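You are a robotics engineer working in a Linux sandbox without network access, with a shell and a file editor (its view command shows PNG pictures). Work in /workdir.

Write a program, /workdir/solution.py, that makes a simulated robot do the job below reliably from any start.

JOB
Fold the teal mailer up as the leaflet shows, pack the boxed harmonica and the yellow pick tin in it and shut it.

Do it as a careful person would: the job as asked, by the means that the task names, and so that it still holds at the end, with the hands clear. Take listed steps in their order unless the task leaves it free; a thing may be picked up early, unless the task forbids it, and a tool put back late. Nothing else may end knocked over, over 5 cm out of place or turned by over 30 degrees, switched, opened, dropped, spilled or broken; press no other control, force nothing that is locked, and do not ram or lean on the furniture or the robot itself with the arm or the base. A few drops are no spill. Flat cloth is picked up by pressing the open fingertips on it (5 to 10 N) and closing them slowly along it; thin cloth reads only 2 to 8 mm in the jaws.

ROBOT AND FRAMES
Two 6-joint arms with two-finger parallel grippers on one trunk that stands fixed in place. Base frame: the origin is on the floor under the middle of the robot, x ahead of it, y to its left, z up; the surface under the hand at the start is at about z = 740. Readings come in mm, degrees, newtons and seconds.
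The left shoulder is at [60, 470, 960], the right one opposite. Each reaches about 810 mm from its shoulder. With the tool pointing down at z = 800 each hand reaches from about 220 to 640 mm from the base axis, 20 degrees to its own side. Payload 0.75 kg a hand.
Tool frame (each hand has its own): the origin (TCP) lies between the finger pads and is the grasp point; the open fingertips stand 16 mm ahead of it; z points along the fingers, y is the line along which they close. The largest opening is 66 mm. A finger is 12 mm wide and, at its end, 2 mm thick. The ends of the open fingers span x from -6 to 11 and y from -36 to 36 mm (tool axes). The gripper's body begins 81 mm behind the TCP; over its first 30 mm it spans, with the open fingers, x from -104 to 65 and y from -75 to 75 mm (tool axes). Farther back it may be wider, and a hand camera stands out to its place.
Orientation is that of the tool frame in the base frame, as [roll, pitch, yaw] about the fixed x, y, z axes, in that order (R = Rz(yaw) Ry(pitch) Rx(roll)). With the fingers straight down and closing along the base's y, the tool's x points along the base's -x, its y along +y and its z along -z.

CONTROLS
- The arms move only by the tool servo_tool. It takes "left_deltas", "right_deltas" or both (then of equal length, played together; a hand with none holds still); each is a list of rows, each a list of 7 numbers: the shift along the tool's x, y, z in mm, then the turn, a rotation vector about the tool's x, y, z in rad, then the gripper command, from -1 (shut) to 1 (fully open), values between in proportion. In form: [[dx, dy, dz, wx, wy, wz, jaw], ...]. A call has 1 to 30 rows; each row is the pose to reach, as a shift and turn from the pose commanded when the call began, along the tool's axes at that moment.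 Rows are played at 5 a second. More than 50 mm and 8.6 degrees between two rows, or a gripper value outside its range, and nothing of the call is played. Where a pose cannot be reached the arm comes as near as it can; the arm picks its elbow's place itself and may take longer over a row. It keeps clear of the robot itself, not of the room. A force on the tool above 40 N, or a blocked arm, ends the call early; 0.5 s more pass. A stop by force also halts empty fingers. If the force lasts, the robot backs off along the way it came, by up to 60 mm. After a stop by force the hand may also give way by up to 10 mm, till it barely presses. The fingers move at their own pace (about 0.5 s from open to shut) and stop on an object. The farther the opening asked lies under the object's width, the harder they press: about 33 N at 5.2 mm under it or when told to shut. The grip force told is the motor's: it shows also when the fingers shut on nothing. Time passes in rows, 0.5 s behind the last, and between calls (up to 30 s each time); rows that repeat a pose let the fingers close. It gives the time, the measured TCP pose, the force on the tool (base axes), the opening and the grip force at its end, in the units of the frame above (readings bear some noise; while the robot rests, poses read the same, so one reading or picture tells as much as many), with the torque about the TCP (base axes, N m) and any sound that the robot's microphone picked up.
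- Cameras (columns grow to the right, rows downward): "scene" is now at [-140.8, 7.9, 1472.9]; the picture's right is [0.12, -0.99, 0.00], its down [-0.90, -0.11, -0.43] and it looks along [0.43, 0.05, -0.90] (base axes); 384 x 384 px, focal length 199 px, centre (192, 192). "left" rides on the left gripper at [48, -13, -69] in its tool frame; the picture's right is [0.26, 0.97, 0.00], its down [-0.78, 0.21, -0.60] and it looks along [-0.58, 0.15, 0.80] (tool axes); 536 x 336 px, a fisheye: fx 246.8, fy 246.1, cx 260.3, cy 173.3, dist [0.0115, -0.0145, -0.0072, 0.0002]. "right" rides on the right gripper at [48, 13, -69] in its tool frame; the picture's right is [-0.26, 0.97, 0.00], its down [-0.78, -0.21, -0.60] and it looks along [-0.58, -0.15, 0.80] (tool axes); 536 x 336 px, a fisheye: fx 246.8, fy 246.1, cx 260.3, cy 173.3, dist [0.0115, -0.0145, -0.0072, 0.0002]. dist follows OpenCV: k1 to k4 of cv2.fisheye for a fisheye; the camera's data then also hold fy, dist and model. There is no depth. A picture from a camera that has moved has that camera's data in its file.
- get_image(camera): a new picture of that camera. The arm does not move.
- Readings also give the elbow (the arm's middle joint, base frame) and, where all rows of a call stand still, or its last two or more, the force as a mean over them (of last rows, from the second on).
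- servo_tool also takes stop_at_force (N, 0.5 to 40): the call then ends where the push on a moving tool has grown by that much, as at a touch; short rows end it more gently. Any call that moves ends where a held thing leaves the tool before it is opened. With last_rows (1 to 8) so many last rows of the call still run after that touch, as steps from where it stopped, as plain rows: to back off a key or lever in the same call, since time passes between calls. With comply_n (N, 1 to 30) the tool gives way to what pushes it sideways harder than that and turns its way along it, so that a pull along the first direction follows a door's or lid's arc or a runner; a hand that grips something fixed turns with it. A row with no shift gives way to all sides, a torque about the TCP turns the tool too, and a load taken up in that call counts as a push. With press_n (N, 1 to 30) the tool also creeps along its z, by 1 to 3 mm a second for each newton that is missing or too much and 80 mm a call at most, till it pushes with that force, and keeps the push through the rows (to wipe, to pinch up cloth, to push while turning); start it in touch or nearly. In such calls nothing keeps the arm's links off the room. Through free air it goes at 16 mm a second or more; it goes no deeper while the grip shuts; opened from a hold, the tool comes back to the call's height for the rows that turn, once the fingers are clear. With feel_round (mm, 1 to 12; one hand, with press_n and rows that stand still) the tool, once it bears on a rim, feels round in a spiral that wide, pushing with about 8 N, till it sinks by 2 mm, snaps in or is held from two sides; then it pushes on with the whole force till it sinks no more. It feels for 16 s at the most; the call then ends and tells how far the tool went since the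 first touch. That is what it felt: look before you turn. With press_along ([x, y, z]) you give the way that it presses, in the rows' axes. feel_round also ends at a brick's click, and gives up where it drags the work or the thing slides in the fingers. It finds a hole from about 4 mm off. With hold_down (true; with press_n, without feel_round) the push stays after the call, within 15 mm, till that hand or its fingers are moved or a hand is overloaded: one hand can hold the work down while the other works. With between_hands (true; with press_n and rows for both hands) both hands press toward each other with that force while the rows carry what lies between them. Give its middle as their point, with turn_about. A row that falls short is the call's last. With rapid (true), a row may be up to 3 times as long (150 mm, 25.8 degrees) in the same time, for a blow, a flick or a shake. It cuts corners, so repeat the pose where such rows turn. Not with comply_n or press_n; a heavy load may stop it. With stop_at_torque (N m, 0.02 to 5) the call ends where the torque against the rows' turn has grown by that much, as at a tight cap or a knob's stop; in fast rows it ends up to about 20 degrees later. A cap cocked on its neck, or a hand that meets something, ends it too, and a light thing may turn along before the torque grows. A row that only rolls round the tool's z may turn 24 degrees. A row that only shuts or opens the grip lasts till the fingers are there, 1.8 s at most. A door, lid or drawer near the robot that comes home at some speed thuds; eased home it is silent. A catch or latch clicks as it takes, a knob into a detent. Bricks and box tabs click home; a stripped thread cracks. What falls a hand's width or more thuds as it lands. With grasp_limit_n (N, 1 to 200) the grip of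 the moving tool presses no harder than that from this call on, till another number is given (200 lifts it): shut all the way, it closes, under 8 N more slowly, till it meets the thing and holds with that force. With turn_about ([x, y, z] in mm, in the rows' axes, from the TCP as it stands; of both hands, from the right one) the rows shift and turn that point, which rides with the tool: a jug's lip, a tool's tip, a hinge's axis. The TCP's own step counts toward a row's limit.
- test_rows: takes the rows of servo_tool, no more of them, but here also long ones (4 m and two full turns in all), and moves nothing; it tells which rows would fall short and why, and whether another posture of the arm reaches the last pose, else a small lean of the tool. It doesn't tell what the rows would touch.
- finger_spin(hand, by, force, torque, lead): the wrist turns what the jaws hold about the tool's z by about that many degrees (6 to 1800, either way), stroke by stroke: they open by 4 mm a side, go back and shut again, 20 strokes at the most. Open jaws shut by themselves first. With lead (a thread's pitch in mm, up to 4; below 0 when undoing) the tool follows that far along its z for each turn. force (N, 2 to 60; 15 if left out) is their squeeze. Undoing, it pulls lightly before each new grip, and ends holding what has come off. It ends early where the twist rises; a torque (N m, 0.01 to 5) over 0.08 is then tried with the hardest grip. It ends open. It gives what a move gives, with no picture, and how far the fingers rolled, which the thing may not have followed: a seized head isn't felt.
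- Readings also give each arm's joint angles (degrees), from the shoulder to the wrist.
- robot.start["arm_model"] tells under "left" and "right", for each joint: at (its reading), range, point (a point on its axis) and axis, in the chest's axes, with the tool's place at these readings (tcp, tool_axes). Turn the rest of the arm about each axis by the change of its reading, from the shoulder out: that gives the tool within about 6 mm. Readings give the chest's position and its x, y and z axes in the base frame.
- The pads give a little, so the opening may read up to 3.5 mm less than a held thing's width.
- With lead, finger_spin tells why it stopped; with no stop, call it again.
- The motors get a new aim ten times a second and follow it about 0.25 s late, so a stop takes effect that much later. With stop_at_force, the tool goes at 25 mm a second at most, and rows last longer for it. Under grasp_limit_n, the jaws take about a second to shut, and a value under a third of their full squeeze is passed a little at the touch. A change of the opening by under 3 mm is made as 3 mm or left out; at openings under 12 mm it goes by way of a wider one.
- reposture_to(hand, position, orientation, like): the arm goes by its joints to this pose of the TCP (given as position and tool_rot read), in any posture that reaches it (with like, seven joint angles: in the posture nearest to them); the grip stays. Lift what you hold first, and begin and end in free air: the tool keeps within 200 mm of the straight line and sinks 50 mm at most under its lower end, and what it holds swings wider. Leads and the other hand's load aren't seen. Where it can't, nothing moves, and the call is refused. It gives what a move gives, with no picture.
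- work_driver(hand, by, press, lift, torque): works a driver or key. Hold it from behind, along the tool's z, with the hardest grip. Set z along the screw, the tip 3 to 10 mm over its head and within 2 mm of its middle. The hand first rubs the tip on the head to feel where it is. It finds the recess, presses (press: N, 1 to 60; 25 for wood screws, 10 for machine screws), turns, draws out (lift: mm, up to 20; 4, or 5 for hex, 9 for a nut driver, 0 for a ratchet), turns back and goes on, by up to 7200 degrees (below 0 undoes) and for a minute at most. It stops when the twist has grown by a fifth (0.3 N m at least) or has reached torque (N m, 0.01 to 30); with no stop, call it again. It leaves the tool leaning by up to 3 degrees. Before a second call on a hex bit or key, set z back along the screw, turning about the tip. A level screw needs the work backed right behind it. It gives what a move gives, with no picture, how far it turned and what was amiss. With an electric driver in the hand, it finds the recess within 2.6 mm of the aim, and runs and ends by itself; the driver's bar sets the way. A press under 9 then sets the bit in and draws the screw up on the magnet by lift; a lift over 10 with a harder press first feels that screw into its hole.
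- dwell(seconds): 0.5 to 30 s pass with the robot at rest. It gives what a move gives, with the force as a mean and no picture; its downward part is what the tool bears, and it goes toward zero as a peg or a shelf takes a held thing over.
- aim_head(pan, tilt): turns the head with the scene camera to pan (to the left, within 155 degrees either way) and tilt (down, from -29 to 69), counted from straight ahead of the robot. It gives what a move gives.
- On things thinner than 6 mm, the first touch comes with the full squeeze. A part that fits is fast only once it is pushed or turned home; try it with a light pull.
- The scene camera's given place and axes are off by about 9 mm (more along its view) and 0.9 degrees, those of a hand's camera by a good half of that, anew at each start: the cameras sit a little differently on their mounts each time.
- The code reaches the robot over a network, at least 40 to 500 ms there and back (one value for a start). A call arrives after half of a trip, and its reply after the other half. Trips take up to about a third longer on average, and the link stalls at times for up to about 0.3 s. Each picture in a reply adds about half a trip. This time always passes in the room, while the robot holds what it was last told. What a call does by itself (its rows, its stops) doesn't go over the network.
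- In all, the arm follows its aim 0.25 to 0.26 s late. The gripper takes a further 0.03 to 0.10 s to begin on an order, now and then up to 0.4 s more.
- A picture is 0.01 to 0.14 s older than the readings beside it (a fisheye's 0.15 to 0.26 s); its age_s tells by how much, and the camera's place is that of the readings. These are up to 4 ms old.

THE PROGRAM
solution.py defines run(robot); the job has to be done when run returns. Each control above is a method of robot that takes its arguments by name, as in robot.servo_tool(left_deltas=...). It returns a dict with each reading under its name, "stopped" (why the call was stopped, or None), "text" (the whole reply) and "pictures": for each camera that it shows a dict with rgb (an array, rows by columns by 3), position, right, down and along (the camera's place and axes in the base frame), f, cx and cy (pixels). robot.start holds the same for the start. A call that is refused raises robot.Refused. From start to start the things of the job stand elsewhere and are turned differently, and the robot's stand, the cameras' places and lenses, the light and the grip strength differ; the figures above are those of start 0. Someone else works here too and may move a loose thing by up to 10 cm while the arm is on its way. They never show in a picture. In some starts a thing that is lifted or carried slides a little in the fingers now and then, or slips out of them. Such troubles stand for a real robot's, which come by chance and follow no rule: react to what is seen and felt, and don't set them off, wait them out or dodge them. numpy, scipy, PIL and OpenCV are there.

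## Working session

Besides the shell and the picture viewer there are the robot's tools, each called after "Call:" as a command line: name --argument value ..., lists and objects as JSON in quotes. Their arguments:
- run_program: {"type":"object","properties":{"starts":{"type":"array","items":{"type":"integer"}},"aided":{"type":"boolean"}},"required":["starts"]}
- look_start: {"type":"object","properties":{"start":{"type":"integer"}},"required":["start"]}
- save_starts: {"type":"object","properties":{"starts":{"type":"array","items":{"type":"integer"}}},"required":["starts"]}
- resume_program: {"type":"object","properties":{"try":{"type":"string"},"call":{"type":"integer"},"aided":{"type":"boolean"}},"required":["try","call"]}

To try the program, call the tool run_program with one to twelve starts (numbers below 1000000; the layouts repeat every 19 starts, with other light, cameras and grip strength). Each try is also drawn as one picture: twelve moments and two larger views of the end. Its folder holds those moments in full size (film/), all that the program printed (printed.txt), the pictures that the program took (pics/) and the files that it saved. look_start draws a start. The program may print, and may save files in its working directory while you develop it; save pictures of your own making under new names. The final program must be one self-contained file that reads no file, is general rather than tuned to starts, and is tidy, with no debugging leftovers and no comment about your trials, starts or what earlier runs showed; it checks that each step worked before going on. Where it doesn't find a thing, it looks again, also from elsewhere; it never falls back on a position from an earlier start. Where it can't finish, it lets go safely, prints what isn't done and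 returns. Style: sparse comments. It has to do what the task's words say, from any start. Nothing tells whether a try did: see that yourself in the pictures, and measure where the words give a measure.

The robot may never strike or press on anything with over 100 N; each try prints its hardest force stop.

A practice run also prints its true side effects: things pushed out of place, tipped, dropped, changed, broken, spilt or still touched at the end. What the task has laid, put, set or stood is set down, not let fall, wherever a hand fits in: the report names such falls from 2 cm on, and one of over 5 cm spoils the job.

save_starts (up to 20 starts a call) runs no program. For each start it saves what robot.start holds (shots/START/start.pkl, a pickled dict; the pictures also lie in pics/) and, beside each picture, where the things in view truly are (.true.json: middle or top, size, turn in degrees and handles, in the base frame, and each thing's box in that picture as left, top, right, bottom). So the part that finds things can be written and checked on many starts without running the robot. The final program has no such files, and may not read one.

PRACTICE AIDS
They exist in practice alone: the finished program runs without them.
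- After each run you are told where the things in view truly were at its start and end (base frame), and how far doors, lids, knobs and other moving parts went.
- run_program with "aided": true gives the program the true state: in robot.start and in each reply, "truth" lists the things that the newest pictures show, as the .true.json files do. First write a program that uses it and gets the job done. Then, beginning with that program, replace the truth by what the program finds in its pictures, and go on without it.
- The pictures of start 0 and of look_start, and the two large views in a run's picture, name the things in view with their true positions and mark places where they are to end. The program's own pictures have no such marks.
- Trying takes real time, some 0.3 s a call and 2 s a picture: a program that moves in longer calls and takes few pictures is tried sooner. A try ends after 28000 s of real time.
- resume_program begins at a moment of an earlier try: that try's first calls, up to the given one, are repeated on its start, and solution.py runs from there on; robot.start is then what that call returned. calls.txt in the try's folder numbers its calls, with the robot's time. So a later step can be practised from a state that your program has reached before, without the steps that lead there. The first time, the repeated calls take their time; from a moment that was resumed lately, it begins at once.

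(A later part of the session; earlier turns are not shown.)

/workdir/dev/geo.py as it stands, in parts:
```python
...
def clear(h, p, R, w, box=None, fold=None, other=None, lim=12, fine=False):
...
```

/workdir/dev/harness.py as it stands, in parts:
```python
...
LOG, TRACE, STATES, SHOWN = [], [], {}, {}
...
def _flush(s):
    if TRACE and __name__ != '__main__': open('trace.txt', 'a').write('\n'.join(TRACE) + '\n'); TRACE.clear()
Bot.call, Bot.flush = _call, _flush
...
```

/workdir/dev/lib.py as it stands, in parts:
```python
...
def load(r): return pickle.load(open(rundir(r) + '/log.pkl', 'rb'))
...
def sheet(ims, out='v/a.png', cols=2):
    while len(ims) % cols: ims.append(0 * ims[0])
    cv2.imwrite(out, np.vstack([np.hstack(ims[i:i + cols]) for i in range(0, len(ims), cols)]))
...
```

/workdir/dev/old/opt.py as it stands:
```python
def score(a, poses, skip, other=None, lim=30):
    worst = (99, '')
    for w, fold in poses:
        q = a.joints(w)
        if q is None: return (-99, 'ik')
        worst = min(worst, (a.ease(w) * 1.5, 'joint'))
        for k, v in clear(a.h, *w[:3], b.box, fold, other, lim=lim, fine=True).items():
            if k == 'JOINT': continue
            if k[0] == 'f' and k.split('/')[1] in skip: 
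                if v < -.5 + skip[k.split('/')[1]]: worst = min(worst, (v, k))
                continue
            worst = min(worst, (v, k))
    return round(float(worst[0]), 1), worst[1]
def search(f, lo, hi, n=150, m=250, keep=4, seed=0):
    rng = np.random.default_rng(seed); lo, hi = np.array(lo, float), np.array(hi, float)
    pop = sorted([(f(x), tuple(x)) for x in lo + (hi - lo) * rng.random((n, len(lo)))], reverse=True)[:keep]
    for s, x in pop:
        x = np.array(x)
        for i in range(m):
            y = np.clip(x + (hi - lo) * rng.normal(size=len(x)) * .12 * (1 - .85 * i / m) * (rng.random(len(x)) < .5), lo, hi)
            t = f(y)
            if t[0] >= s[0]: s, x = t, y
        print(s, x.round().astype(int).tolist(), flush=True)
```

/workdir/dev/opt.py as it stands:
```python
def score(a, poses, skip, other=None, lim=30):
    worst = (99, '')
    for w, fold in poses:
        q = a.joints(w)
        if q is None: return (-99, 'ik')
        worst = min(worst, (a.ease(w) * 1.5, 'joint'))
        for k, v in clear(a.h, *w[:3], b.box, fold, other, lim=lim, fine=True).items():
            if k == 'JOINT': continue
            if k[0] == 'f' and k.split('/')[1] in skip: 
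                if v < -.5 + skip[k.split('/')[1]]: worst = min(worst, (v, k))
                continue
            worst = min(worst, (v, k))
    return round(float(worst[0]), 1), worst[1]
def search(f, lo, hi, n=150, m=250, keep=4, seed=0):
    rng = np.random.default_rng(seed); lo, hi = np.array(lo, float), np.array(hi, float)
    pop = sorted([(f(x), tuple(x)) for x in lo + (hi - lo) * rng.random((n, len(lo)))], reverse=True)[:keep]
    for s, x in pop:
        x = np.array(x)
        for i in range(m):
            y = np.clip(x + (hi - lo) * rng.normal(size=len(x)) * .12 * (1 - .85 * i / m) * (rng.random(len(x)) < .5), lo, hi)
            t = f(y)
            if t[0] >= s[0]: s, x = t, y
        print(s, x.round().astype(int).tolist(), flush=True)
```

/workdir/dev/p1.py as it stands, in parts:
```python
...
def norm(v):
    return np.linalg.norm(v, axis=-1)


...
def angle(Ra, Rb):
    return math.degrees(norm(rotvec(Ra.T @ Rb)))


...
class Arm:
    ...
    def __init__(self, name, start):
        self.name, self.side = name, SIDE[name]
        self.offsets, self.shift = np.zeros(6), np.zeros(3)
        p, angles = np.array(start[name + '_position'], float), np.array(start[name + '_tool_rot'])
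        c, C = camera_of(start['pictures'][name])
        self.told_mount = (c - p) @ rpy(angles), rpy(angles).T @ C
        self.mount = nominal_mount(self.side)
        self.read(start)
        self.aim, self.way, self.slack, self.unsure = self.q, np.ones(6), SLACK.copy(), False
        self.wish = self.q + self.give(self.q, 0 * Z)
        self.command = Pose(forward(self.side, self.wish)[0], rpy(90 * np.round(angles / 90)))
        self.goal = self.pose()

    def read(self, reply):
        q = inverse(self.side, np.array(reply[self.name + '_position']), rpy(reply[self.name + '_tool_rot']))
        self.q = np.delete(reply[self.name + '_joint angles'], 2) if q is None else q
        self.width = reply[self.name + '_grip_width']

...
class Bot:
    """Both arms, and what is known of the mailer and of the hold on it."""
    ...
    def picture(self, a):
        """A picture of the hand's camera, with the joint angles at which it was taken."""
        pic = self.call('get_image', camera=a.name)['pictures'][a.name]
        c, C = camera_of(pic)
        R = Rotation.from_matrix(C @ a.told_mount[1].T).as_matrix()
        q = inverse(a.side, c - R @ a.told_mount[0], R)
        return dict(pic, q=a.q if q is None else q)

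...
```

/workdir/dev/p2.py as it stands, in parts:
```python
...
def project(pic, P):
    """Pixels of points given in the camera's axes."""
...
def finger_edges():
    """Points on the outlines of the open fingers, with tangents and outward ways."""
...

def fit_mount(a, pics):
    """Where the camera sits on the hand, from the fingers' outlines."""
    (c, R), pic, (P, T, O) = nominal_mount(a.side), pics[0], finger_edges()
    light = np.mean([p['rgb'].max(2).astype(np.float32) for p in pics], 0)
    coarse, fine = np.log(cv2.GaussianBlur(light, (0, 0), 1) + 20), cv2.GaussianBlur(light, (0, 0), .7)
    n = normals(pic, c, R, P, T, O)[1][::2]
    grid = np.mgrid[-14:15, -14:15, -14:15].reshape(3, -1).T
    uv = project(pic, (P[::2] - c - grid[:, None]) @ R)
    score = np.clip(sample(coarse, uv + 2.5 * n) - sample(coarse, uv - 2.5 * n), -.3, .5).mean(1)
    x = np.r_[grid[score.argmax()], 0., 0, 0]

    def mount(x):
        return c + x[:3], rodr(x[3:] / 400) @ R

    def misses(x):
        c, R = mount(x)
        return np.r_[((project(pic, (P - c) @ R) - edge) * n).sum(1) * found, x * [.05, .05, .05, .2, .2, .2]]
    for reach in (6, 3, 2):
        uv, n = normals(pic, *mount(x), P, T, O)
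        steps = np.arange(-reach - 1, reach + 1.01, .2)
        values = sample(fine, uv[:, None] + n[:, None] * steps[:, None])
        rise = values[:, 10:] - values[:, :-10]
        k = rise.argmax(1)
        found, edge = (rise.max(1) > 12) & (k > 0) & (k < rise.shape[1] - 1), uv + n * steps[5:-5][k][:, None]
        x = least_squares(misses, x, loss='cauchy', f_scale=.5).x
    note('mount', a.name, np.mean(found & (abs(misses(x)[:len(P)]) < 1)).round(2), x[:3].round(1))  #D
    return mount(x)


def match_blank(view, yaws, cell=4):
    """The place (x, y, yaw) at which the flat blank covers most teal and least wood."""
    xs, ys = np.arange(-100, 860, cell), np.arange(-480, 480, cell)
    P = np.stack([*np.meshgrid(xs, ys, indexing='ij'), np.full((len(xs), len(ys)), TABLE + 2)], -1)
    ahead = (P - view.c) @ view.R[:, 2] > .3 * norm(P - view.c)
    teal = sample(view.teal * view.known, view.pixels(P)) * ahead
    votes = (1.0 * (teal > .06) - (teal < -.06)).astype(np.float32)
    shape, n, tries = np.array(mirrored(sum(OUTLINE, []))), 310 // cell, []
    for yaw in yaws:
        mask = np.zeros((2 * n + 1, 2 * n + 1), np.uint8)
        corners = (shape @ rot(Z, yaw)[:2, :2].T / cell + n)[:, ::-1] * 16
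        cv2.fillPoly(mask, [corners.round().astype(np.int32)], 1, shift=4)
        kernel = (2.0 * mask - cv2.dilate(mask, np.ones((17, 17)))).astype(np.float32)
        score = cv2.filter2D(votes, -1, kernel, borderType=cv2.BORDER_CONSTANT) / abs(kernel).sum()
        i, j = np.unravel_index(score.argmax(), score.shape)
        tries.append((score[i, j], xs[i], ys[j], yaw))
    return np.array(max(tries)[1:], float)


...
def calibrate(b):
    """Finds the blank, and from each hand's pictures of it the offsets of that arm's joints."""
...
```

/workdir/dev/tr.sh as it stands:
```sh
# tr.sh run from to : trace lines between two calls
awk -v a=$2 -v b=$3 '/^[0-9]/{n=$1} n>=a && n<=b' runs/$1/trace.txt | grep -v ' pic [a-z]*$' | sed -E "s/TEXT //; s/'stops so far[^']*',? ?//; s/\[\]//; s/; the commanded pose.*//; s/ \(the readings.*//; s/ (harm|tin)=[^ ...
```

```bash
cd /workdir && grep -nE '^[0-9]+ .* Lw=|==' runs/061_start37/trace.txt | sed -E 's/^[0-9]+://; s/TEXT.*//' | awk '/== 8/{p=1} p' | cut -c1-130 | tail -14; bash dev/tr.sh 061_start37 472 479 | cut -c1-150; bash dev/tr.sh 061_start37 665 729 1 | grep -E 'box=|see.* far(0|16)|TROUB|glimpse|hover|close|inside' | cut -c1-165
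```

```text
== 8 bend the left wing (after call 473)
516 turn_wing:1334 l30:20,81,125 w1.8 Lw=84 
517 turn_wing:1335 l11:28,99,125 e0,-1,4 w1.8 Lw=50 
518 turn_wing:1336 l3:28,100,125 e1,0,4 w23.7 Lw=42 box=377/1/-10/1/0 
524 press_wing:1351 l30:52,46,121 w15.9 Lw=160 box=378/0/-10/0/0 lid=-3 
526 press_wing:1352 l9:44,94,119 e0,1,-2 w44.1 Lw=94 box=378/0/-10/1/0 lid=-1 
== 9 bend the right wing (after call 529)
== 10 pack the harmonica (after call 568)
604 nudge:1443 l8:-23,2,79 e1,2,-1 w24.3 Lw=93 Rw=92 
605 lies_inside:1496 l19:-29,139,119 e1,-1,-1 w64.2 Lw=76 box=311/-36/-29/0/0 
== 11 pack the pick tin (after call 606)
720 put_in:1466 r7:8,14,81 e32,14,3 w48.6 Lw=76 box=338/106/227/1/0 harm=308/109/753/145/0 tin=284/18/823/-97/8 
724 put_in:1468 r11:-16,0,6 e1,0,-2 w48.6 Lw=78 box=321/126/230/0/0 harm=290/125/753/147/0 lid=10 tin=257/19/748/-97/0 
   # see 2 far16 249/256-0 382,-1,-11 jump 2,-3,-1 err 4,-2,0 *lid=-1(-1) *tuck=59(52)
473 fold_tuck:1318 l7:-26,162,140 e-2,0,0 w65.4
== 8 bend the left wing (after call 473)
474 take:987 l6:-107,274,240 e0,-1,0 w65.4
475 take:994 r7:-60,-22,45 e0,3,7 w2.4 box=373/1/-10/2/1
476 settle:353 r1:-59,-22,45 e1,4,7 w2.4 box=373/1/-10/1/1
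477 settle:353 r1:-59,-22,45 e1,4,7 w2.4 box=373/1/-10/1/0
478 settle:353 r1:-59,-22,45 e1,4,7 w2.4
479 take:997 r3:-57,-21,45 e1,4,7 w2.4 ['stopped in row 3 (right hand): the force on the tool passed its limit at 40 N
   # TROUBLE stopped in row 3 (right hand): the force on the tool passed its limit at 40 N
   # see 2 far16 357/362-0 332,20,-34 jump 33,53,-4 err 4,-2,0 *F=88(89) *B=90(90) *lid=1(0) *tuck=53(53) *Lw=75(76) *Rw=73(75)
   # see 2 far16 360/364-0 332,20,-34 jump 0,0,0 err 4,-2,0
683 hover:923 l23:-56,85,112 e3,0,5 w33.6 
   # see 1 far0 67/77-0 334,20,-34 jump 2,0,0 err 6,-2,0
691 settle:353 l1:-28,85,44 e1,1,0 w33.6 box=327/22/-34/1/0 harm=355/3/754/-124/0 
693 take:994 l10:-27,24,45 e0,1,1 w8.4 box=299/-28/-31/1/0 harm=328/-46/754/-120/0 
694 take:997 l3:-27,85,44 e1,1,0 w8.4 box=299/-29/-31/0/0 harm=328/-47/753/-120/0 
695 release:942 l3:-28,84,45 e0,0,1 w8.4 box=299/-30/-31/1/0 harm=327/-48/754/-121/0 
696 release:943 l2:-28,84,45 e0,-1,1 w30.6 Lt=90 box=299/-30/-31/0/0 harm=327/-48/753/-121/0 
   # see 2 far16 355/357-1 302,-32,-31 jump -3,0,-1 err 3,-2,0
701 lies_inside:1488 r25:-34,-9,121 e4,1,1 w65.7 box=270/12/-34/0/0 harm=297/-9/753/-124/0 lid=8 
   # inside pick tin -0.06 26 -8 27
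703 lies_inside:1496 r5:-26,-143,121 e4,-3,1 w65.7 Rw=91 box=294/-32/-63/62/38 harm=276/-58/801/-145/38 lid=11 tuck=51 
704 lies_inside:1497 r25:220,-210,241 e1,2,1 w65.7 box=291/-48/269/0/0 harm=266/-66/753/-175/0 lid=7 
   # glimpse 0.73 [ 317.2 -281.8    0.3]
   # hover 1.0 [ 342.1 -189.2    0.3]
   # hover 1.0 [ 341.7 -190.7    0. ]
   # close 1.0 [ 340.9 -190.9   -0.2] turn 150
718 put_in:1463 r6:66,-168,29 e38,12,-1 w48.6 box=289/-47/268/0/0 harm=265/-64/753/-176/0 tin=227/-165/772/-97/0 ["right hand out of reach, approached as far as the 
719 put_in:1465 r4:23,-124,80 e35,11,0 w48.6 box=277/-3/251/0/0 harm=249/-13/753/168/0 lid=10 tin=216/-103/822/-97/8 
720 put_in:1466 r7:8,14,81 e32,14,3 w48.6 Lw=76 box=338/106/227/1/0 harm=308/109/753/145/0 tin=284/18/823/-97/8 
721 settle:353 r1:-22,2,81 e2,2,3 w48.6 box=312/117/227/1/0 harm=283/119/754/145/0 lid=8 tin=252/25/822/-98/8 
722 settle:353 r1:-24,1,81 e0,1,3 w48.6 box=310/117/227/1/0 harm=281/120/754/145/0 tin=250/26/823/-98/8 
724 put_in:1468 r11:-16,0,6 e1,0,-2 w48.6 Lw=78 box=321/126/230/0/0 harm=290/125/753/147/0 lid=10 tin=257/19/748/-97/0 
725 put_in:1473 r4:-15,-1,5 e2,-1,-3 w58.5 box=322/126/230/0/0 harm=290/126/753/147/0 
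727 lies_inside:1488 r18:-39,-11,116 e-1,-1,-4 w65.7 
   # TROUBLE the mailer does not look as it should
```

```bash
cd /workdir && bash dev/tr.sh 061_start37 31 148 | grep -E 'drag:1040|drag:1034|see 2 far16 [345]' | cut -c1-120; bash dev/tr.sh 061_start37 66 78 | cut -c1-120
```

```text
39 drag:1034 l3:119,109,3 e1,-1,0 w0.0 r3:118,-109,3 e0,1,0 w0.0
52 drag:1040 l5:118,124,44 e0,-1,1 w0.0 r5:118,-123,38 e0,2,-5 w0.0 box=328/-5/43/1/0
   # see 2 far16 562/570-2 331,-7,43 jump -17,13,-4 err 3,-2,0
62 drag:1034 l3:117,110,3 e-1,0,0 w0.0 r3:120,-110,2 e2,0,-1 w0.0
76 drag:1040 l5:119,124,43 e1,-1,0 w0.0 r5:117,-123,39 e-1,2,-4 w0.0
   # see 2 far16 567/577-3 335,-10,44 jump -13,10,-3 err 3,-2,0
88 drag:1034 l3:118,111,3 e0,1,0 w0.0 r3:117,-111,2 e-1,-1,-1 w0.0
99 drag:1040 l5:119,124,43 e1,-1,0 w0.0 r5:116,-123,38 e-2,2,-5 w0.0
   # see 2 far16 564/571-2 335,-10,44 jump -13,10,-3 err 3,-2,0
112 drag:1034 l3:118,110,3 e0,0,0 w0.0 r3:115,-111,2 e-3,-1,-1 w0.0
123 drag:1040 l5:119,124,42 e1,-1,-1 w0.0 r5:119,-123,44 e1,2,1 w0.0
   # see 2 far16 569/579-3 336,-12,44 jump -12,8,-3 err 4,-2,0
133 drag:1034 l3:118,111,2 e0,1,-1 w0.0 r3:116,-113,2 e-2,-3,-1 w0.0
143 drag:1040 l5:119,124,42 e1,-1,-1 w0.0 r5:118,-124,42 e0,1,-1 w0.0
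   # see 2 far16 568/577-2 336,-12,44 jump -12,8,-3 err 3,-2,0
66 glide:1008 l3:121,118,2 e-1,5,-2 w0.0 r3:109,-94,3 e1,-7,-2 w0.0
67 glide:1013 r1:108,-92,3 e-1,1,0 w0.0
68 glide:1008 l2:120,115,3 e-1,2,-1 w0.0 r2:109,-90,3 e0,-4,-3 w0.0
69 glide:1008 l3:120,105,3 e-1,2,-1 w0.0 r3:109,-75,3 e0,2,-2 w0.0
70 glide:1008 l3:120,103,3 e-1,1,-1 w0.0 r3:110,-77,3 e-1,1,-2 w0.0
71 glide:1008 l3:120,101,3 e0,1,0 w0.0 r3:112,-79,3 e1,1,-1 w0.0 box=329/-6/43/1/0
72 glide:1008 l1:120,99,3 e0,3,0 w0.0 r1:112,-81,4 e-1,3,0 w0.0
73 glide:1008 l1:120,99,2 e1,6,-1 w0.0 r1:114,-85,3 e-2,1,-1 w0.0
74 glide:1008 l4:119,95,3 e1,3,0 w0.0 r4:118,-84,3 e1,4,0 w0.0 box=331/-8/44/1/0
75 glide:1008 l4:119,94,3 e1,4,0 w0.0 r4:119,-85,3 e1,5,-1 w0.0 box=332/-8/44/1/0
76 drag:1040 l5:119,124,43 e1,-1,0 w0.0 r5:117,-123,39 e-1,2,-4 w0.0
77 survey:949 l30:211,221,233 w66.0 r30:-200,-169,232 w66.0
78 survey:949 l3:214,224,239 e-1,-1,-1 w66.0 r3:-212,-170,238 e-2,1,-2 w66.0
```

```bash
cd /workdir && for s in 061_start32 061_start28 061_start19 060_start27 061_start23 061_start36; do echo $s; grep -B1 -E 'pry:1076' runs/$s/trace.txt | grep -vE '^--' | sed -E "s/TEXT.*(row [0-9]).*limit at ([0-9]+) N.*/STOP \1 \2/; s/TEXT.*//; s/ w6[0-9.]+//; s/(pry|settle):[0-9]+ //" | paste - - | cut -c1-120 | head -7; done; cat dev/lib.py | head -30
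```

```text
061_start32
317 r1:-90,-30,17 e-1,0,2	318 r9:-90,-31,17 e-9,-1,6 STOP row 6 41
343 r1:-89,-32,17 e0,-2,2 	344 r9:-89,-32,17 e-9,-2,7 STOP row 4 40
369 r1:-91,-29,17 e-2,1,2 	370 r9:-91,-29,17 e-11,1,7 STOP row 4 40
395 r1:-87,-32,17 e2,-2,2 	396 r9:-87,-32,17 e-7,-2,7 STOP row 6 41
421 r1:-87,-30,17 e2,0,2 	422 r9:-87,-31,17 e-6,-1,7 STOP row 7 40
447 r1:-87,-31,18 e2,-1,3 	448 r9:-87,-32,17 e-7,-2,7 STOP row 7 40
061_start28
95 r1:-88,-30,14 e1,0,-1	96 r9:-76,-31,12 e4,-1,2 box=340/-14/44/0/0
123 l1:87,114,30 e1,-1,1	124 l9:88,112,27 e2,5,2 STOP row 6 41
151 l3:86,117,29 e0,1,-1 	152 l9:87,115,27 e1,8,2 STOP row 6 41
179 l1:86,115,29 e0,0,0 	180 l9:89,107,27 e3,0,3 box=343/-15/44/0/0 
184 l3:88,115,30 e2,0,0 	185 l9:89,97,31 e3,-9,6 Lbe=20 
061_start19
94 r1:-90,-31,13 e-1,-1,-2	95 r9:-81,-32,11 e-1,-2,1
123 l1:86,116,28 e0,1,-1	124 l9:87,116,26 e1,9,2 STOP row 6 42
152 l1:86,115,30 e0,-1,0 	153 l9:90,106,26 e4,-1,2 box=350/-8/44/0/0 
060_start27
96 l1:-89,31,13 e0,1,-2	97 l9:-77,31,13 e3,1,3 box=336/6/-44/0/0
124 r1:87,-116,29 e1,-1,-1	125 r9:88,-114,26 e2,-8,1 STOP row 6 40
152 r3:85,-114,31 e-1,1,1 	153 r9:89,-105,26 e3,1,1 box=337/5/-44/0/0 
061_start23
97 r3:-89,-31,15 e1,-1,0	98 r9:-76,-33,13 e5,-3,3 box=350/-19/43/0/0
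121 l3:86,115,30 e0,0,0	122 l9:88,106,27 e2,-1,2 box=352/-19/43/0/0
061_start36
64 l3:-89,30,15 e0,0,0	65 l9:-77,30,12 e3,0,2 box=343/16/-45/0/0
91 r1:86,-115,30 e0,0,0	92 r9:89,-106,26 e3,1,1 box=345/16/-45/0/0
import glob
exec(compile(''.join(open(f'dev/{f}.py').read() for f in open('dev/parts').read().split() + ['harness']), 'src', 'exec'))
def rundir(r): return sorted(glob.glob(f'runs/{int(r):03d}_*' if str(r).isdigit() else f'runs/{r}*'))[0]
def load(r): return pickle.load(open(rundir(r) + '/log.pkl', 'rb'))
def sees(r): return [e for e in load(r) if e['name'] == 'see' and e['first']]
def views_of(e): return [View(*v, e['hands']) for v in e['views']]
def overlay(v, box, tag=''):
    im = v.pic['rgb'][..., ::-1].copy(); im[v.known < .5] = im[v.known < .5] * .6 + [40, 0, 40]
    e = v.expect(*box.frames()); off, found, known = v.match(e, 3)
    for p, f, kn, o in zip(e.uv, found, known, e.outline): cv2.circle(im, tuple(np.round(p).astype(int).tolist()), 1, ((0, 255, 0) if o else (0, 255, 255)) if f else ((0, 0, 255) if o else (255, 0, 255)) if kn else (200, 200, 200), -1)
    cv2.putText(im, tag, (5, 15), 0, .5, (255, 255, 255)); return im
def sheet(ims, out='v/a.png', cols=2):
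    while len(ims) % cols: ims.append(0 * ims[0])
    cv2.imwrite(out, np.vstack([np.hstack(ims[i:i + cols]) for i in range(0, len(ims), cols)]))
exec(open('dev/geo.py').read())
```

```bash
cd /workdir && cat > dev/tcal.py <<'E'
# tcal.py RUN... : reruns the calibration on logged pictures
exec(open('dev/lib.py').read())
def replay(r):
    L = load(r); ents = [e for e in L if e['name'] == 'get_image'][:15]
    st = [e for e in L if 'state' in e][0]['state']
    b = Bot.__new__(Bot); b.__dict__.update(copy.deepcopy(st)); it = iter(ents)
    b.call = lambda name, **k: next(it)['r']; b.swing = lambda *a, **k: None
    return b, ents
if __name__ == '__main__':
    for r in sys.argv[1:]:
        b, ents = replay(r); TRACE.clear()
        try: calibrate(b)
        except Trouble as e: print(e)
        print(r, *[' '.join(t.split()) for t in TRACE], sep='\n')
E
cat > /tmp/m.py <<'E'
__name__='x'
exec(open('dev/tcal.py').read())
b, ents = replay('061_start32'); ims=[]
for a, es in zip(b.arms, (ents[1:8], ents[8:15])):
    pics=[e['r']['pictures'][a.name] for e in es]
    print({k:(np.round(v,4).tolist() if k!='model' else v) for k,v in pics[0].items() if k in ('f','fy','cx','cy','dist')})
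    c,R=fit_mount(a,pics); P,T,O=finger_edges()
    m=np.mean([p['rgb'] for p in pics],0)
    for im in (np.clip(m*1.8,0,255).astype(np.uint8), pics[2]['rgb']):
        im=im[...,::-1].copy()
        for p in project(pics[0],(P-c)@R): cv2.circle(im,tuple(np.round(p).astype(int).tolist()),1,(0,255,0),-1)
        ims.append(im)
sheet(ims)
E
python3 /tmp/m.py
```

```text
{'f': 246.8, 'cx': 260.3, 'cy': 173.3, 'fy': 246.1, 'dist': [0.0115, -0.0145, -0.0072, 0.0002]}
{'f': 246.8, 'cx': 260.3, 'cy': 173.3, 'fy': 246.1, 'dist': [0.0115, -0.0145, -0.0072, 0.0002]}
```

View /workdir/v/a.png

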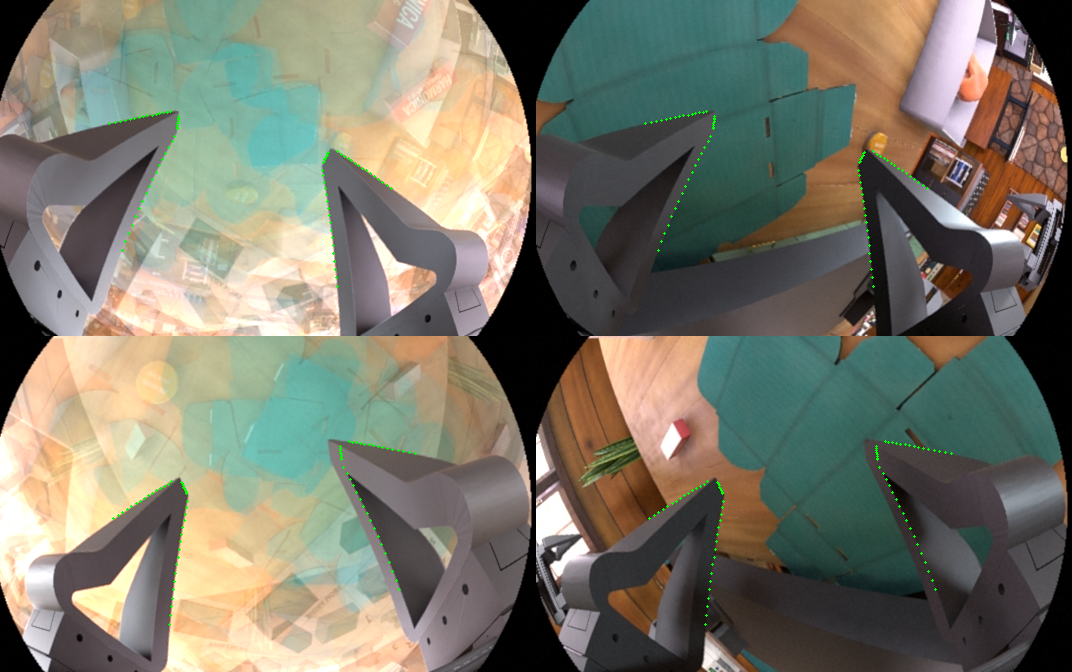

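```bash
cd /workdir && cat > /tmp/m.py <<'E'
__name__='x'
exec(open('dev/tcal.py').read())
import inspect as I
src=open('dev/p2.py').read(); src=src[src.index('def fit_mount'):src.index('def match_blank')]
V={'old':src}
old="""    light = np.mean([p['rgb'].max(2).astype(np.float32) for p in pics], 0)
    coarse, fine = np.log(cv2.GaussianBlur(light, (0, 0), 1) + 20), cv2.GaussianBlur(light, (0, 0), .7)
"""
def var(fine): return src.replace(old,"""    rgb = np.array([cv2.GaussianBlur(p['rgb'].astype(np.float32), (0, 0), .7) for p in pics])
    light, colour = rgb.max(3).mean(0), np.ptp(rgb, axis=3).mean(0)
    coarse, fine = np.log(colour + 20), %s
""" % fine)
V['mix']=var('.5 * light + colour'); V['col']=var('colour'); V['lig']=var('light')
for r in sorted(glob.glob('runs/06[01]*'))+sorted(glob.glob('runs/058*')):
    b, ents = replay(r[5:]); out=r[5:]
    for a, es in zip(b.arms, (ents[1:8], ents[8:15])):
        pics=[e['r']['pictures'][a.name] for e in es]; M={}
        for k,s in V.items():
            exec(s); TRACE.clear(); M[k]=(*fit_mount(a,pics), TRACE[0].split()[3])
        out+=' | '+' '.join(f'{k}:{M[k][2]}/{norm(M[k][0]-M["mix"][0]):.1f}/{angle(M[k][1],M["mix"][1]):.1f}' for k in V)
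    print(out)
E
python3 /tmp/m.py
```

```text
060_start26 | old:1.0/0.3/0.2 mix:1.0/0.0/0.0 col:0.98/0.2/0.2 lig:1.0/0.4/0.2 | old:1.0/0.1/0.1 mix:1.0/0.0/0.0 col:1.0/0.1/0.1 lig:1.0/0.1/0.1
060_start27 | old:1.0/0.1/0.1 mix:1.0/0.0/0.0 col:1.0/0.1/0.1 lig:1.0/0.1/0.0 | old:1.0/0.1/0.1 mix:1.0/0.0/0.0 col:1.0/0.2/0.1 lig:1.0/0.1/0.1
060_start31 | old:1.0/0.2/0.1 mix:1.0/0.0/0.0 col:1.0/0.1/0.0 lig:1.0/0.2/0.1 | old:1.0/0.1/0.0 mix:1.0/0.0/0.0 col:1.0/0.0/0.0 lig:1.0/0.0/0.0
060_start35 | old:1.0/0.1/0.1 mix:1.0/0.0/0.0 col:1.0/0.1/0.0 lig:1.0/0.2/0.1 | old:1.0/0.1/0.1 mix:1.0/0.0/0.0 col:1.0/0.1/0.1 lig:1.0/0.1/0.1
061_start19 | old:1.0/0.1/0.1 mix:1.0/0.0/0.0 col:1.0/0.0/0.0 lig:1.0/0.2/0.1 | old:1.0/0.2/0.1 mix:1.0/0.0/0.0 col:1.0/0.3/0.1 lig:1.0/0.2/0.1
061_start23 | old:1.0/0.1/0.1 mix:1.0/0.0/0.0 col:1.0/0.0/0.0 lig:1.0/0.0/0.0 | old:1.0/0.1/0.1 mix:1.0/0.0/0.0 col:1.0/0.0/0.0 lig:1.0/0.1/0.0
061_start25 | old:1.0/0.1/0.0 mix:1.0/0.0/0.0 col:1.0/0.2/0.1 lig:1.0/0.2/0.0 | old:1.0/0.1/0.0 mix:1.0/0.0/0.0 col:1.0/0.1/0.1 lig:1.0/0.1/0.1
061_start28 | old:1.0/0.1/0.0 mix:1.0/0.0/0.0 col:1.0/0.0/0.0 lig:1.0/0.1/0.0 | old:1.0/0.0/0.0 mix:1.0/0.0/0.0 col:1.0/0.1/0.0 lig:1.0/0.0/0.0
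061_start30 | old:1.0/0.1/0.0 mix:1.0/0.0/0.0 col:1.0/0.1/0.1 lig:1.0/0.1/0.0 | old:1.0/0.1/0.0 mix:1.0/0.0/0.0 col:1.0/0.4/0.2 lig:1.0/0.1/0.1
061_start32 | old:0.96/0.2/0.1 mix:1.0/0.0/0.0 col:1.0/0.2/0.1 lig:0.96/0.2/0.1 | old:0.86/8.9/1.4 mix:1.0/0.0/0.0 col:1.0/0.2/0.1 lig:0.98/0.1/0.1
061_start36 | old:1.0/0.1/0.1 mix:1.0/0.0/0.0 col:1.0/0.2/0.1 lig:1.0/0.1/0.1 | old:1.0/0.1/0.0 mix:1.0/0.0/0.0 col:1.0/0.2/0.1 lig:1.0/0.1/0.0
061_start37 | old:1.0/0.0/0.0 mix:1.0/0.0/0.0 col:1.0/0.1/0.1 lig:1.0/0.0/0.0 | old:1.0/0.2/0.1 mix:1.0/0.0/0.0 col:0.99/0.2/0.1 lig:1.0/0.2/0.1
058_start1 | old:0.99/0.2/0.1 mix:1.0/0.0/0.0 col:0.99/0.1/0.1 lig:0.99/0.2/0.1 | old:1.0/0.0/0.0 mix:1.0/0.0/0.0 col:0.99/0.1/0.0 lig:1.0/0.0/0.0
058_start10 | old:1.0/0.1/0.0 mix:1.0/0.0/0.0 col:1.0/0.1/0.0 lig:1.0/0.1/0.0 | old:1.0/0.1/0.1 mix:1.0/0.0/0.0 col:1.0/0.2/0.1 lig:1.0/0.1/0.1
058_start14 | old:1.0/0.0/0.0 mix:1.0/0.0/0.0 col:1.0/0.0/0.0 lig:1.0/0.0/0.0 | old:1.0/0.0/0.0 mix:1.0/0.0/0.0 col:1.0/0.2/0.1 lig:1.0/0.1/0.0
058_start8 | old:1.0/0.1/0.1 mix:1.0/0.0/0.0 col:1.0/0.2/0.1 lig:1.0/0.2/0.1 | old:1.0/0.1/0.1 mix:1.0/0.0/0.0 col:0.98/0.1/0.0 lig:1.0/0.2/0.1
```

```bash
cd /workdir && wc -l dev/p1.py dev/p2.py dev/p3.py && cat dev/p1.py
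```

```text
  378 dev/p1.py
  524 dev/p2.py
  698 dev/p3.py
 1600 total
"""Folds the teal mailer, packs the harmonica and the pick tin in it and shuts it.

Lengths are in mm and angles in degrees. The mailer's frame lies in the middle of its base, with x toward the lid.
"""
import math
import re
from collections import namedtuple
from contextlib import suppress

import cv2
import numpy as np
from scipy.ndimage import map_coordinates
from scipy.optimize import least_squares
from scipy.spatial.transform import Rotation

X, Y, Z = np.eye(3)
SIDE = {'left': 1, 'right': -1}
TABLE = 740.0
OPEN, SHUT = 66.0, 0.0


class Trouble(Exception):
    """A move did not work out."""


def check(good, otherwise):
    if not good:
        raise Trouble(otherwise)


# Geometry

def sin(deg):
    return math.sin(math.radians(deg))


def cos(deg):
    return math.cos(math.radians(deg))


def norm(v):
    return np.linalg.norm(v, axis=-1)


def rodr(v):
    return cv2.Rodrigues(np.asarray(v, float))[0]


def rot(axis, deg):
    return rodr(np.asarray(axis, float) / norm(axis) * math.radians(deg))


def rpy(angles):
    return Rotation.from_euler('xyz', angles, degrees=True).as_matrix()


def rotvec(R):
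    return Rotation.from_matrix(R).as_rotvec()


def angle(Ra, Rb):
    return math.degrees(norm(rotvec(Ra.T @ Rb)))


def yawed(degrees):
    return Rotation.from_rotvec(np.outer(degrees, Z), degrees=True).as_matrix()


def tool(spin):
    return rot(Z, spin) @ np.diag([-1.0, 1.0, -1.0])


def lean(out, ahead, spin):
    """The left tool's axes: spun about its length, its top leant toward the lid and then to its own side."""
    return rot(X, -out) @ rot(Y, ahead) @ tool(spin)


class Pose(namedtuple('Pose', 'p R gap push', defaults=(OPEN, np.zeros(3)))):
    """The point between the fingertips, the tool's axes, the opening and the force put on the work."""

    def but(self, **changes):
        return self._replace(**changes)

    def moved(self, shift):
        return self._replace(p=self.p + shift)

    def back(self, distance):
        return self.moved(-distance * self.R[:, 2])

    def toward(self, other, steps):
        turn = rotvec(self.R.T @ other.R)
        return [Pose(self.p + t * (other.p - self.p), self.R @ rodr(t * turn), self.gap + t * (other.gap - self.gap),
                     self.push + t * (other.push - self.push)) for t in np.arange(1, steps + 1) / steps]


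# The arms

TIP = np.array([3.6, 0, 15.7])
WRIST_AXES = np.array([[0, 0, 1.0], [0, 1, 0], [-1, 0, 0]])
LOW, HIGH = np.array([-170, -100, 22, -171, 4, -172]), np.array([170, 68, 176, 171, 123, 172])
STIFFNESS = np.array([1.3, 3.5, 4.4, .75, 2.0, .2])
SLACK = np.array([[.32, .85, .45, .14, .11, .22], [.32, .5, .55, .25, .11, .3]])


def shoulder(side):
    return np.array([60, 470 * side, 960.0])


def forward(side, q):
    """The TCP, its axes, the elbow and the wrist."""
    upper = rot(Z, -side * q[0]) @ rot(Y, q[1])
    lower = upper @ rot(Y, q[2] - 90)
    elbow = shoulder(side) + upper @ [59.55, 0, 300]
    wrist = elbow + 300 * lower[:, 0]
    R = lower @ rot(X, -side * q[3]) @ rot(Y, q[4]) @ rot(X, -side * q[5]) @ WRIST_AXES
    return wrist + 199.7 * R[:, 2], R, elbow, wrist


def inverse(side, p, R):
    w = p - 199.7 * R[:, 2] - shoulder(side)
    upper, crook = math.hypot(59.55, 300), math.atan2(59.55, 300)
    bend = (w @ w - upper ** 2 - 300 ** 2) / (2 * upper * 300)
    if abs(bend) > 1:
        return None
    bend = math.acos(bend)
    lift = math.atan2(norm(w[:2]), w[2]) - math.atan2(300 * math.sin(bend), upper + 300 * math.cos(bend))
    yaw, q1, q2 = np.degrees([math.atan2(w[1], w[0]), lift - crook, bend + crook])
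    M = (rot(Z, yaw) @ rot(Y, q1 + q2 - 90)).T @ R @ WRIST_AXES.T
    q3, q4, q5 = np.degrees([math.atan2(M[1, 0], -M[2, 0]), math.acos(np.clip(M[0, 0], -1, 1)),
                             math.atan2(M[0, 1], M[0, 2])])
    return np.array([-side * yaw, q1, q2, -side * q3, q4, -side * q5])


def hand_parts(gap):
    """Corners of the hand's convex parts, in the tool's axes from between the fingertips."""
    def block(xs, ys, zs):
        return [(x, y, -z) for x in xs for y in ys for z in zs]
    parts = [block((-19, 14), (-75, 75), (96, 122)), block((-108, -24), (-23, 23), (113, 171)),
             block((32, 62), (-26, 26), (80, 108)), block((-31, 26), (-33, 33), (122, 330))]
    finger = [((-5, 5), (0, 2), 0), ((-20, 13), (4, 20), 40), ((-24, 16), (5, 36), 52),
              ((-26, 17), (7, 42), 75), ((-28, 18), (8, 44), 97)]
    for side in (1, -1):
        cuts = [block(xs, [side * (gap / 2 + y) for y in ys], [z]) for xs, ys, z in finger]
        parts += [p + q for p, q in zip(cuts, cuts[1:])]
    return np.array(parts, float)


def camera_of(pic):
    return np.array(pic['position'], float), np.array([pic['right'], pic['down'], pic['along']], float).T


def nominal_mount(side):
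    right, along = np.array([.256 * side, .9667, 0]), np.array([-.5768, .1528 * side, .8025])
    right /= norm(right)
    along -= right * (along @ right)
    along /= norm(along)
    return np.array([48, -13 * side, -69.]), np.array([right, np.cross(along, right), along]).T


class Arm:
    """One arm, with the offsets of its joints and a model of their softness and friction."""

    def __init__(self, name, start):
        self.name, self.side = name, SIDE[name]
        self.offsets, self.shift = np.zeros(6), np.zeros(3)
        p, angles = np.array(start[name + '_position'], float), np.array(start[name + '_tool_rot'])
        c, C = camera_of(start['pictures'][name])
        self.told_mount = (c - p) @ rpy(angles), rpy(angles).T @ C
        self.mount = nominal_mount(self.side)
        self.read(start)
        self.aim, self.way, self.slack, self.unsure = self.q, np.ones(6), SLACK.copy(), False
        self.wish = self.q + self.give(self.q, 0 * Z)
        self.command = Pose(forward(self.side, self.wish)[0], rpy(90 * np.round(angles / 90)))
        self.goal = self.pose()

    def read(self, reply):
        q = inverse(self.side, np.array(reply[self.name + '_position']), rpy(reply[self.name + '_tool_rot']))
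        self.q = np.delete(reply[self.name + '_joint angles'], 2) if q is None else q
        self.width = reply[self.name + '_grip_width']

    def pose(self, q=None):
        p, R = forward(self.side, (self.q if q is None else q) + self.offsets)[:2]
        return Pose(p + self.shift + R @ TIP, R, self.width)

    def camera(self, q):
        w = self.pose(q)
        return w.p + w.R @ (self.mount[0] - TIP), w.R @ self.mount[1]

    def error(self):
        return self.pose().p - self.goal.p

    def joints(self, w):
        q = inverse(self.side, w.p - w.R @ TIP - self.shift, w.R)
        if q is not None and ((LOW < q - self.offsets) & (q - self.offsets < HIGH)).all():
            return q - self.offsets
        return None

    def ease(self, *poses):
        """How many degrees the joints keep from their limits over these poses."""
        Q = [self.joints(w) for w in poses]
        if any(q is None for q in Q):
            return -99
        return min(np.minimum(q - LOW, (HIGH - q) * [1, 3, 1, 1, 1, 1]).min() for q in Q)

    def carry(self, q, p, gap):
        """Keeps the wrist joints of q and brings the fingertips as near to p as the arm can."""
        for _ in range(3):
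            now = self.pose(q).p
            J = np.array([self.pose(q + e).p - now for e in np.eye(6)[:3]])
            q = np.clip(q + np.r_[np.linalg.solve(J @ J.T + .3 * np.eye(3), J @ (p - now)), 0, 0, 0], LOW, HIGH)
        return q, self.pose(q).but(gap=gap)

    def give(self, q, push):
        """How far the soft joints yield to the arm's weight and to a push on the work."""
        def work(q):
            p, R, elbow, wrist = forward(self.side, q)
            return 3 * p[2] + 4.5 * wrist[2] + 4 * elbow[2] + push @ (p + R @ TIP)
        return (np.array([work(q + .01 * e) for e in np.eye(6)]) - work(q)) / math.radians(10) / STIFFNESS

    def order(self, q, gap):
        return Pose(*forward(self.side, q)[:2], gap)

    def friction(self):
        return np.where(self.way > 0, self.slack[1], -self.slack[0])

    def lead(self, q, w):
        """The command that brings the joints to q against their give and friction."""
        self.aim, self.goal = q, w
        wish = q + self.give(q, w.push)
        moves = abs(wish - self.wish) > .03
        self.way = np.where(moves, np.sign(wish - self.wish), self.way)
        self.wish = np.where(moves, wish, self.wish)
        return self.order(wish + self.friction(), w.gap)

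    def relax(self):
        """After a stop the robot commands each arm to just bear its own weight."""
        q = self.q + self.give(self.q, 0 * Z) + (self.slack[1] - self.slack[0]) / 2
        self.command, self.unsure = self.order(q, self.command.gap), True

    def learn(self, gain):
        """Adapts the friction, or after a stop the command itself, to where the arm came to rest in free air."""
        if self.unsure or norm(self.error()) > 7:
            self.command = self.order(self.wish + self.friction() + self.q - self.aim, self.command.gap)
            self.unsure = False
            return
        k = (self.way > 0).astype(int), np.arange(6)
        lag = np.clip((self.aim - self.q) * self.way, -.6, .6)
        self.slack[k] = np.clip(self.slack[k] + gain * lag, SLACK[k] - .4, SLACK[k] + .5)


def spaced(last, rows):
    """Fills in rows wherever a step is longer than the robot takes."""
    filled = []
    for row in rows:
        n = math.ceil(max(max(norm(w.p - u.p) / 46, angle(u.R, w.R) / 8.2, 1) for u, w in zip(last, row)))
        filled += zip(*[u.toward(w, n) for u, w in zip(last, row)])
        last = row
    return filled


def stages(routes, step, turn):
    """Cuts the arms' routes into rows of poses that lie at most a step and a turn apart."""
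    last, rows = [a.goal for a in routes], []
    for legs in zip(*routes.values()):
        n = max(max(norm(w.p - u.p) / step, angle(u.R, w.R) / turn, norm(w.push - u.push) / 4, 1)
                for u, w in zip(last, legs))
        rows += zip(*[u.toward(w, math.ceil(n - 1e-6)) for u, w in zip(last, legs)])
        last = legs
    return rows


class Bot:
    """Both arms, and what is known of the mailer and of the hold on it."""

    def __init__(self, robot):
        self.robot = robot
        self.arms = self.left, self.right = [Arm(name, robot.start) for name in SIDE]
        self.box, self.loose, self.first_view = None, {}, None
        self.holder, self.held, self.anchor = None, None, None
        self.clicks, self.lifted = 0, (None, None)

    def other(self, a):
        return self.right if a is self.left else self.left

    def call(self, name, **options):
        try:
            return getattr(self.robot, name)(**options)
        except self.robot.Refused as why:
            for a in self.arms:
                a.relax()
            raise Trouble(str(why))

    def play(self, paths, **options):
        """paths: for each arm, rows of joint angles with the pose that they stand for."""
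        rows = list(zip(*[[a.lead(q, w) for q, w in path] for a, path in paths.items()]))
        while rows:
            rows = spaced([a.command for a in paths], rows)
            for a, column in zip(paths, zip(*rows[:30])):
                u, a.command = a.command, column[-1]
                options[a.name + '_deltas'] = [
                    np.r_[(w.p - u.p) @ u.R, rotvec(u.R.T @ w.R), np.clip(w.gap / 33 - 1, -1, 1)].tolist()
                    for w in column]
            reply = self.call('servo_tool', **options)
            self.clicks += reply['text'].count('click')
            for a in self.arms:
                a.read(reply)
            stop = reply['stopped']
            if not stop:
                rows = rows[30:]
                continue
            for a in self.arms:
                a.relax()
            row = re.search(r'row (\d+)', stop)
            # Card that slides off a finger counts as a lost grip; the jaws' opening tells a real one.
            if not row or 'left the tool' not in stop:
                raise Trouble(stop)
            rows = rows[max(1, int(row[1]) - 1):]

    def swing(self, targets, hold=1):
        """Moves through free air: the fingertips on a straight line, the wrist joint by joint."""
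        ends = {a: a.joints(w) for a, w in targets.items()}
        if any(q is None for q in ends.values()):
            raise Trouble('a pose is out of reach')
        n = math.ceil(max(max(norm(w.p - a.goal.p) / 30, abs(ends[a] - a.aim)[3:].sum() / 7, 1)
                          for a, w in targets.items()))
        paths = {}
        for a, w in targets.items():
            line = zip(np.linspace(a.aim, ends[a], n + 1), np.linspace(a.pose(a.aim).p, w.p, n + 1))
            path = [a.carry(q, p, w.gap) for q, p in line]
            paths[a] = path[1:] + path[-1:] * hold
        self.play(paths)
        if hold:
            for a in targets:
                a.learn(.25)

    def follow(self, routes, step=25, turn=5, hold=0, **options):
        """routes: for each arm, an equal number of poses to pass on straight lines."""
        columns = zip(*stages(routes, step, turn))
        paths = {a: [(a.joints(w), w) for w in column] for a, column in zip(routes, columns)}
        if any(q is None for path in paths.values() for q, _ in path):
            raise Trouble('a path is out of reach')
        self.play({a: path + path[-1:] * hold for a, path in paths.items()}, **options)

    def go(self, a, *route, **options):
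        self.follow({a: route}, **options)

    def settle(self, a, within=1.6):
        for _ in range(3):
            if norm(a.error()) < within:
                break
            a.learn(.5)
            a.way = np.where(abs(a.aim - a.q) > .12, np.sign(a.aim - a.q), a.way)
            self.play({a: [(a.aim, a.goal)]})

    def reach(self, a, w, within=2, **options):
        self.go(a, w, hold=1, **options)
        self.settle(a, within)

    def insist(self, a):
        """Pushes on as hard as it takes to bring the fingertips to their goal."""
        way = a.goal.push / norm(a.goal.push)
        soft = (a.pose(a.aim + a.give(a.aim, way) - a.give(a.aim, 0 * Z)).p - a.pose(a.aim).p) @ way
        for _ in range(3):
            more = np.clip(-.8 * a.error() @ way / soft, -1, 2.5)
            self.go(a, a.goal.but(push=a.goal.push + more * way), hold=6)

    def picture(self, a):
        """A picture of the hand's camera, with the joint angles at which it was taken."""
        pic = self.call('get_image', camera=a.name)['pictures'][a.name]
        c, C = camera_of(pic)
        R = Rotation.from_matrix(C @ a.told_mount[1].T).as_matrix()
        q = inverse(a.side, c - R @ a.told_mount[0], R)
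        return dict(pic, q=a.q if q is None else q)

    def view(self, a=None):
        """The view of a hand's camera, or else of the head's."""
        pic = self.picture(a) if a else self.call('get_image', camera='scene')['pictures']['scene']
        return View(pic, *(a.camera(pic['q']) if a else camera_of(pic)), [arm.pose() for arm in self.arms])
```

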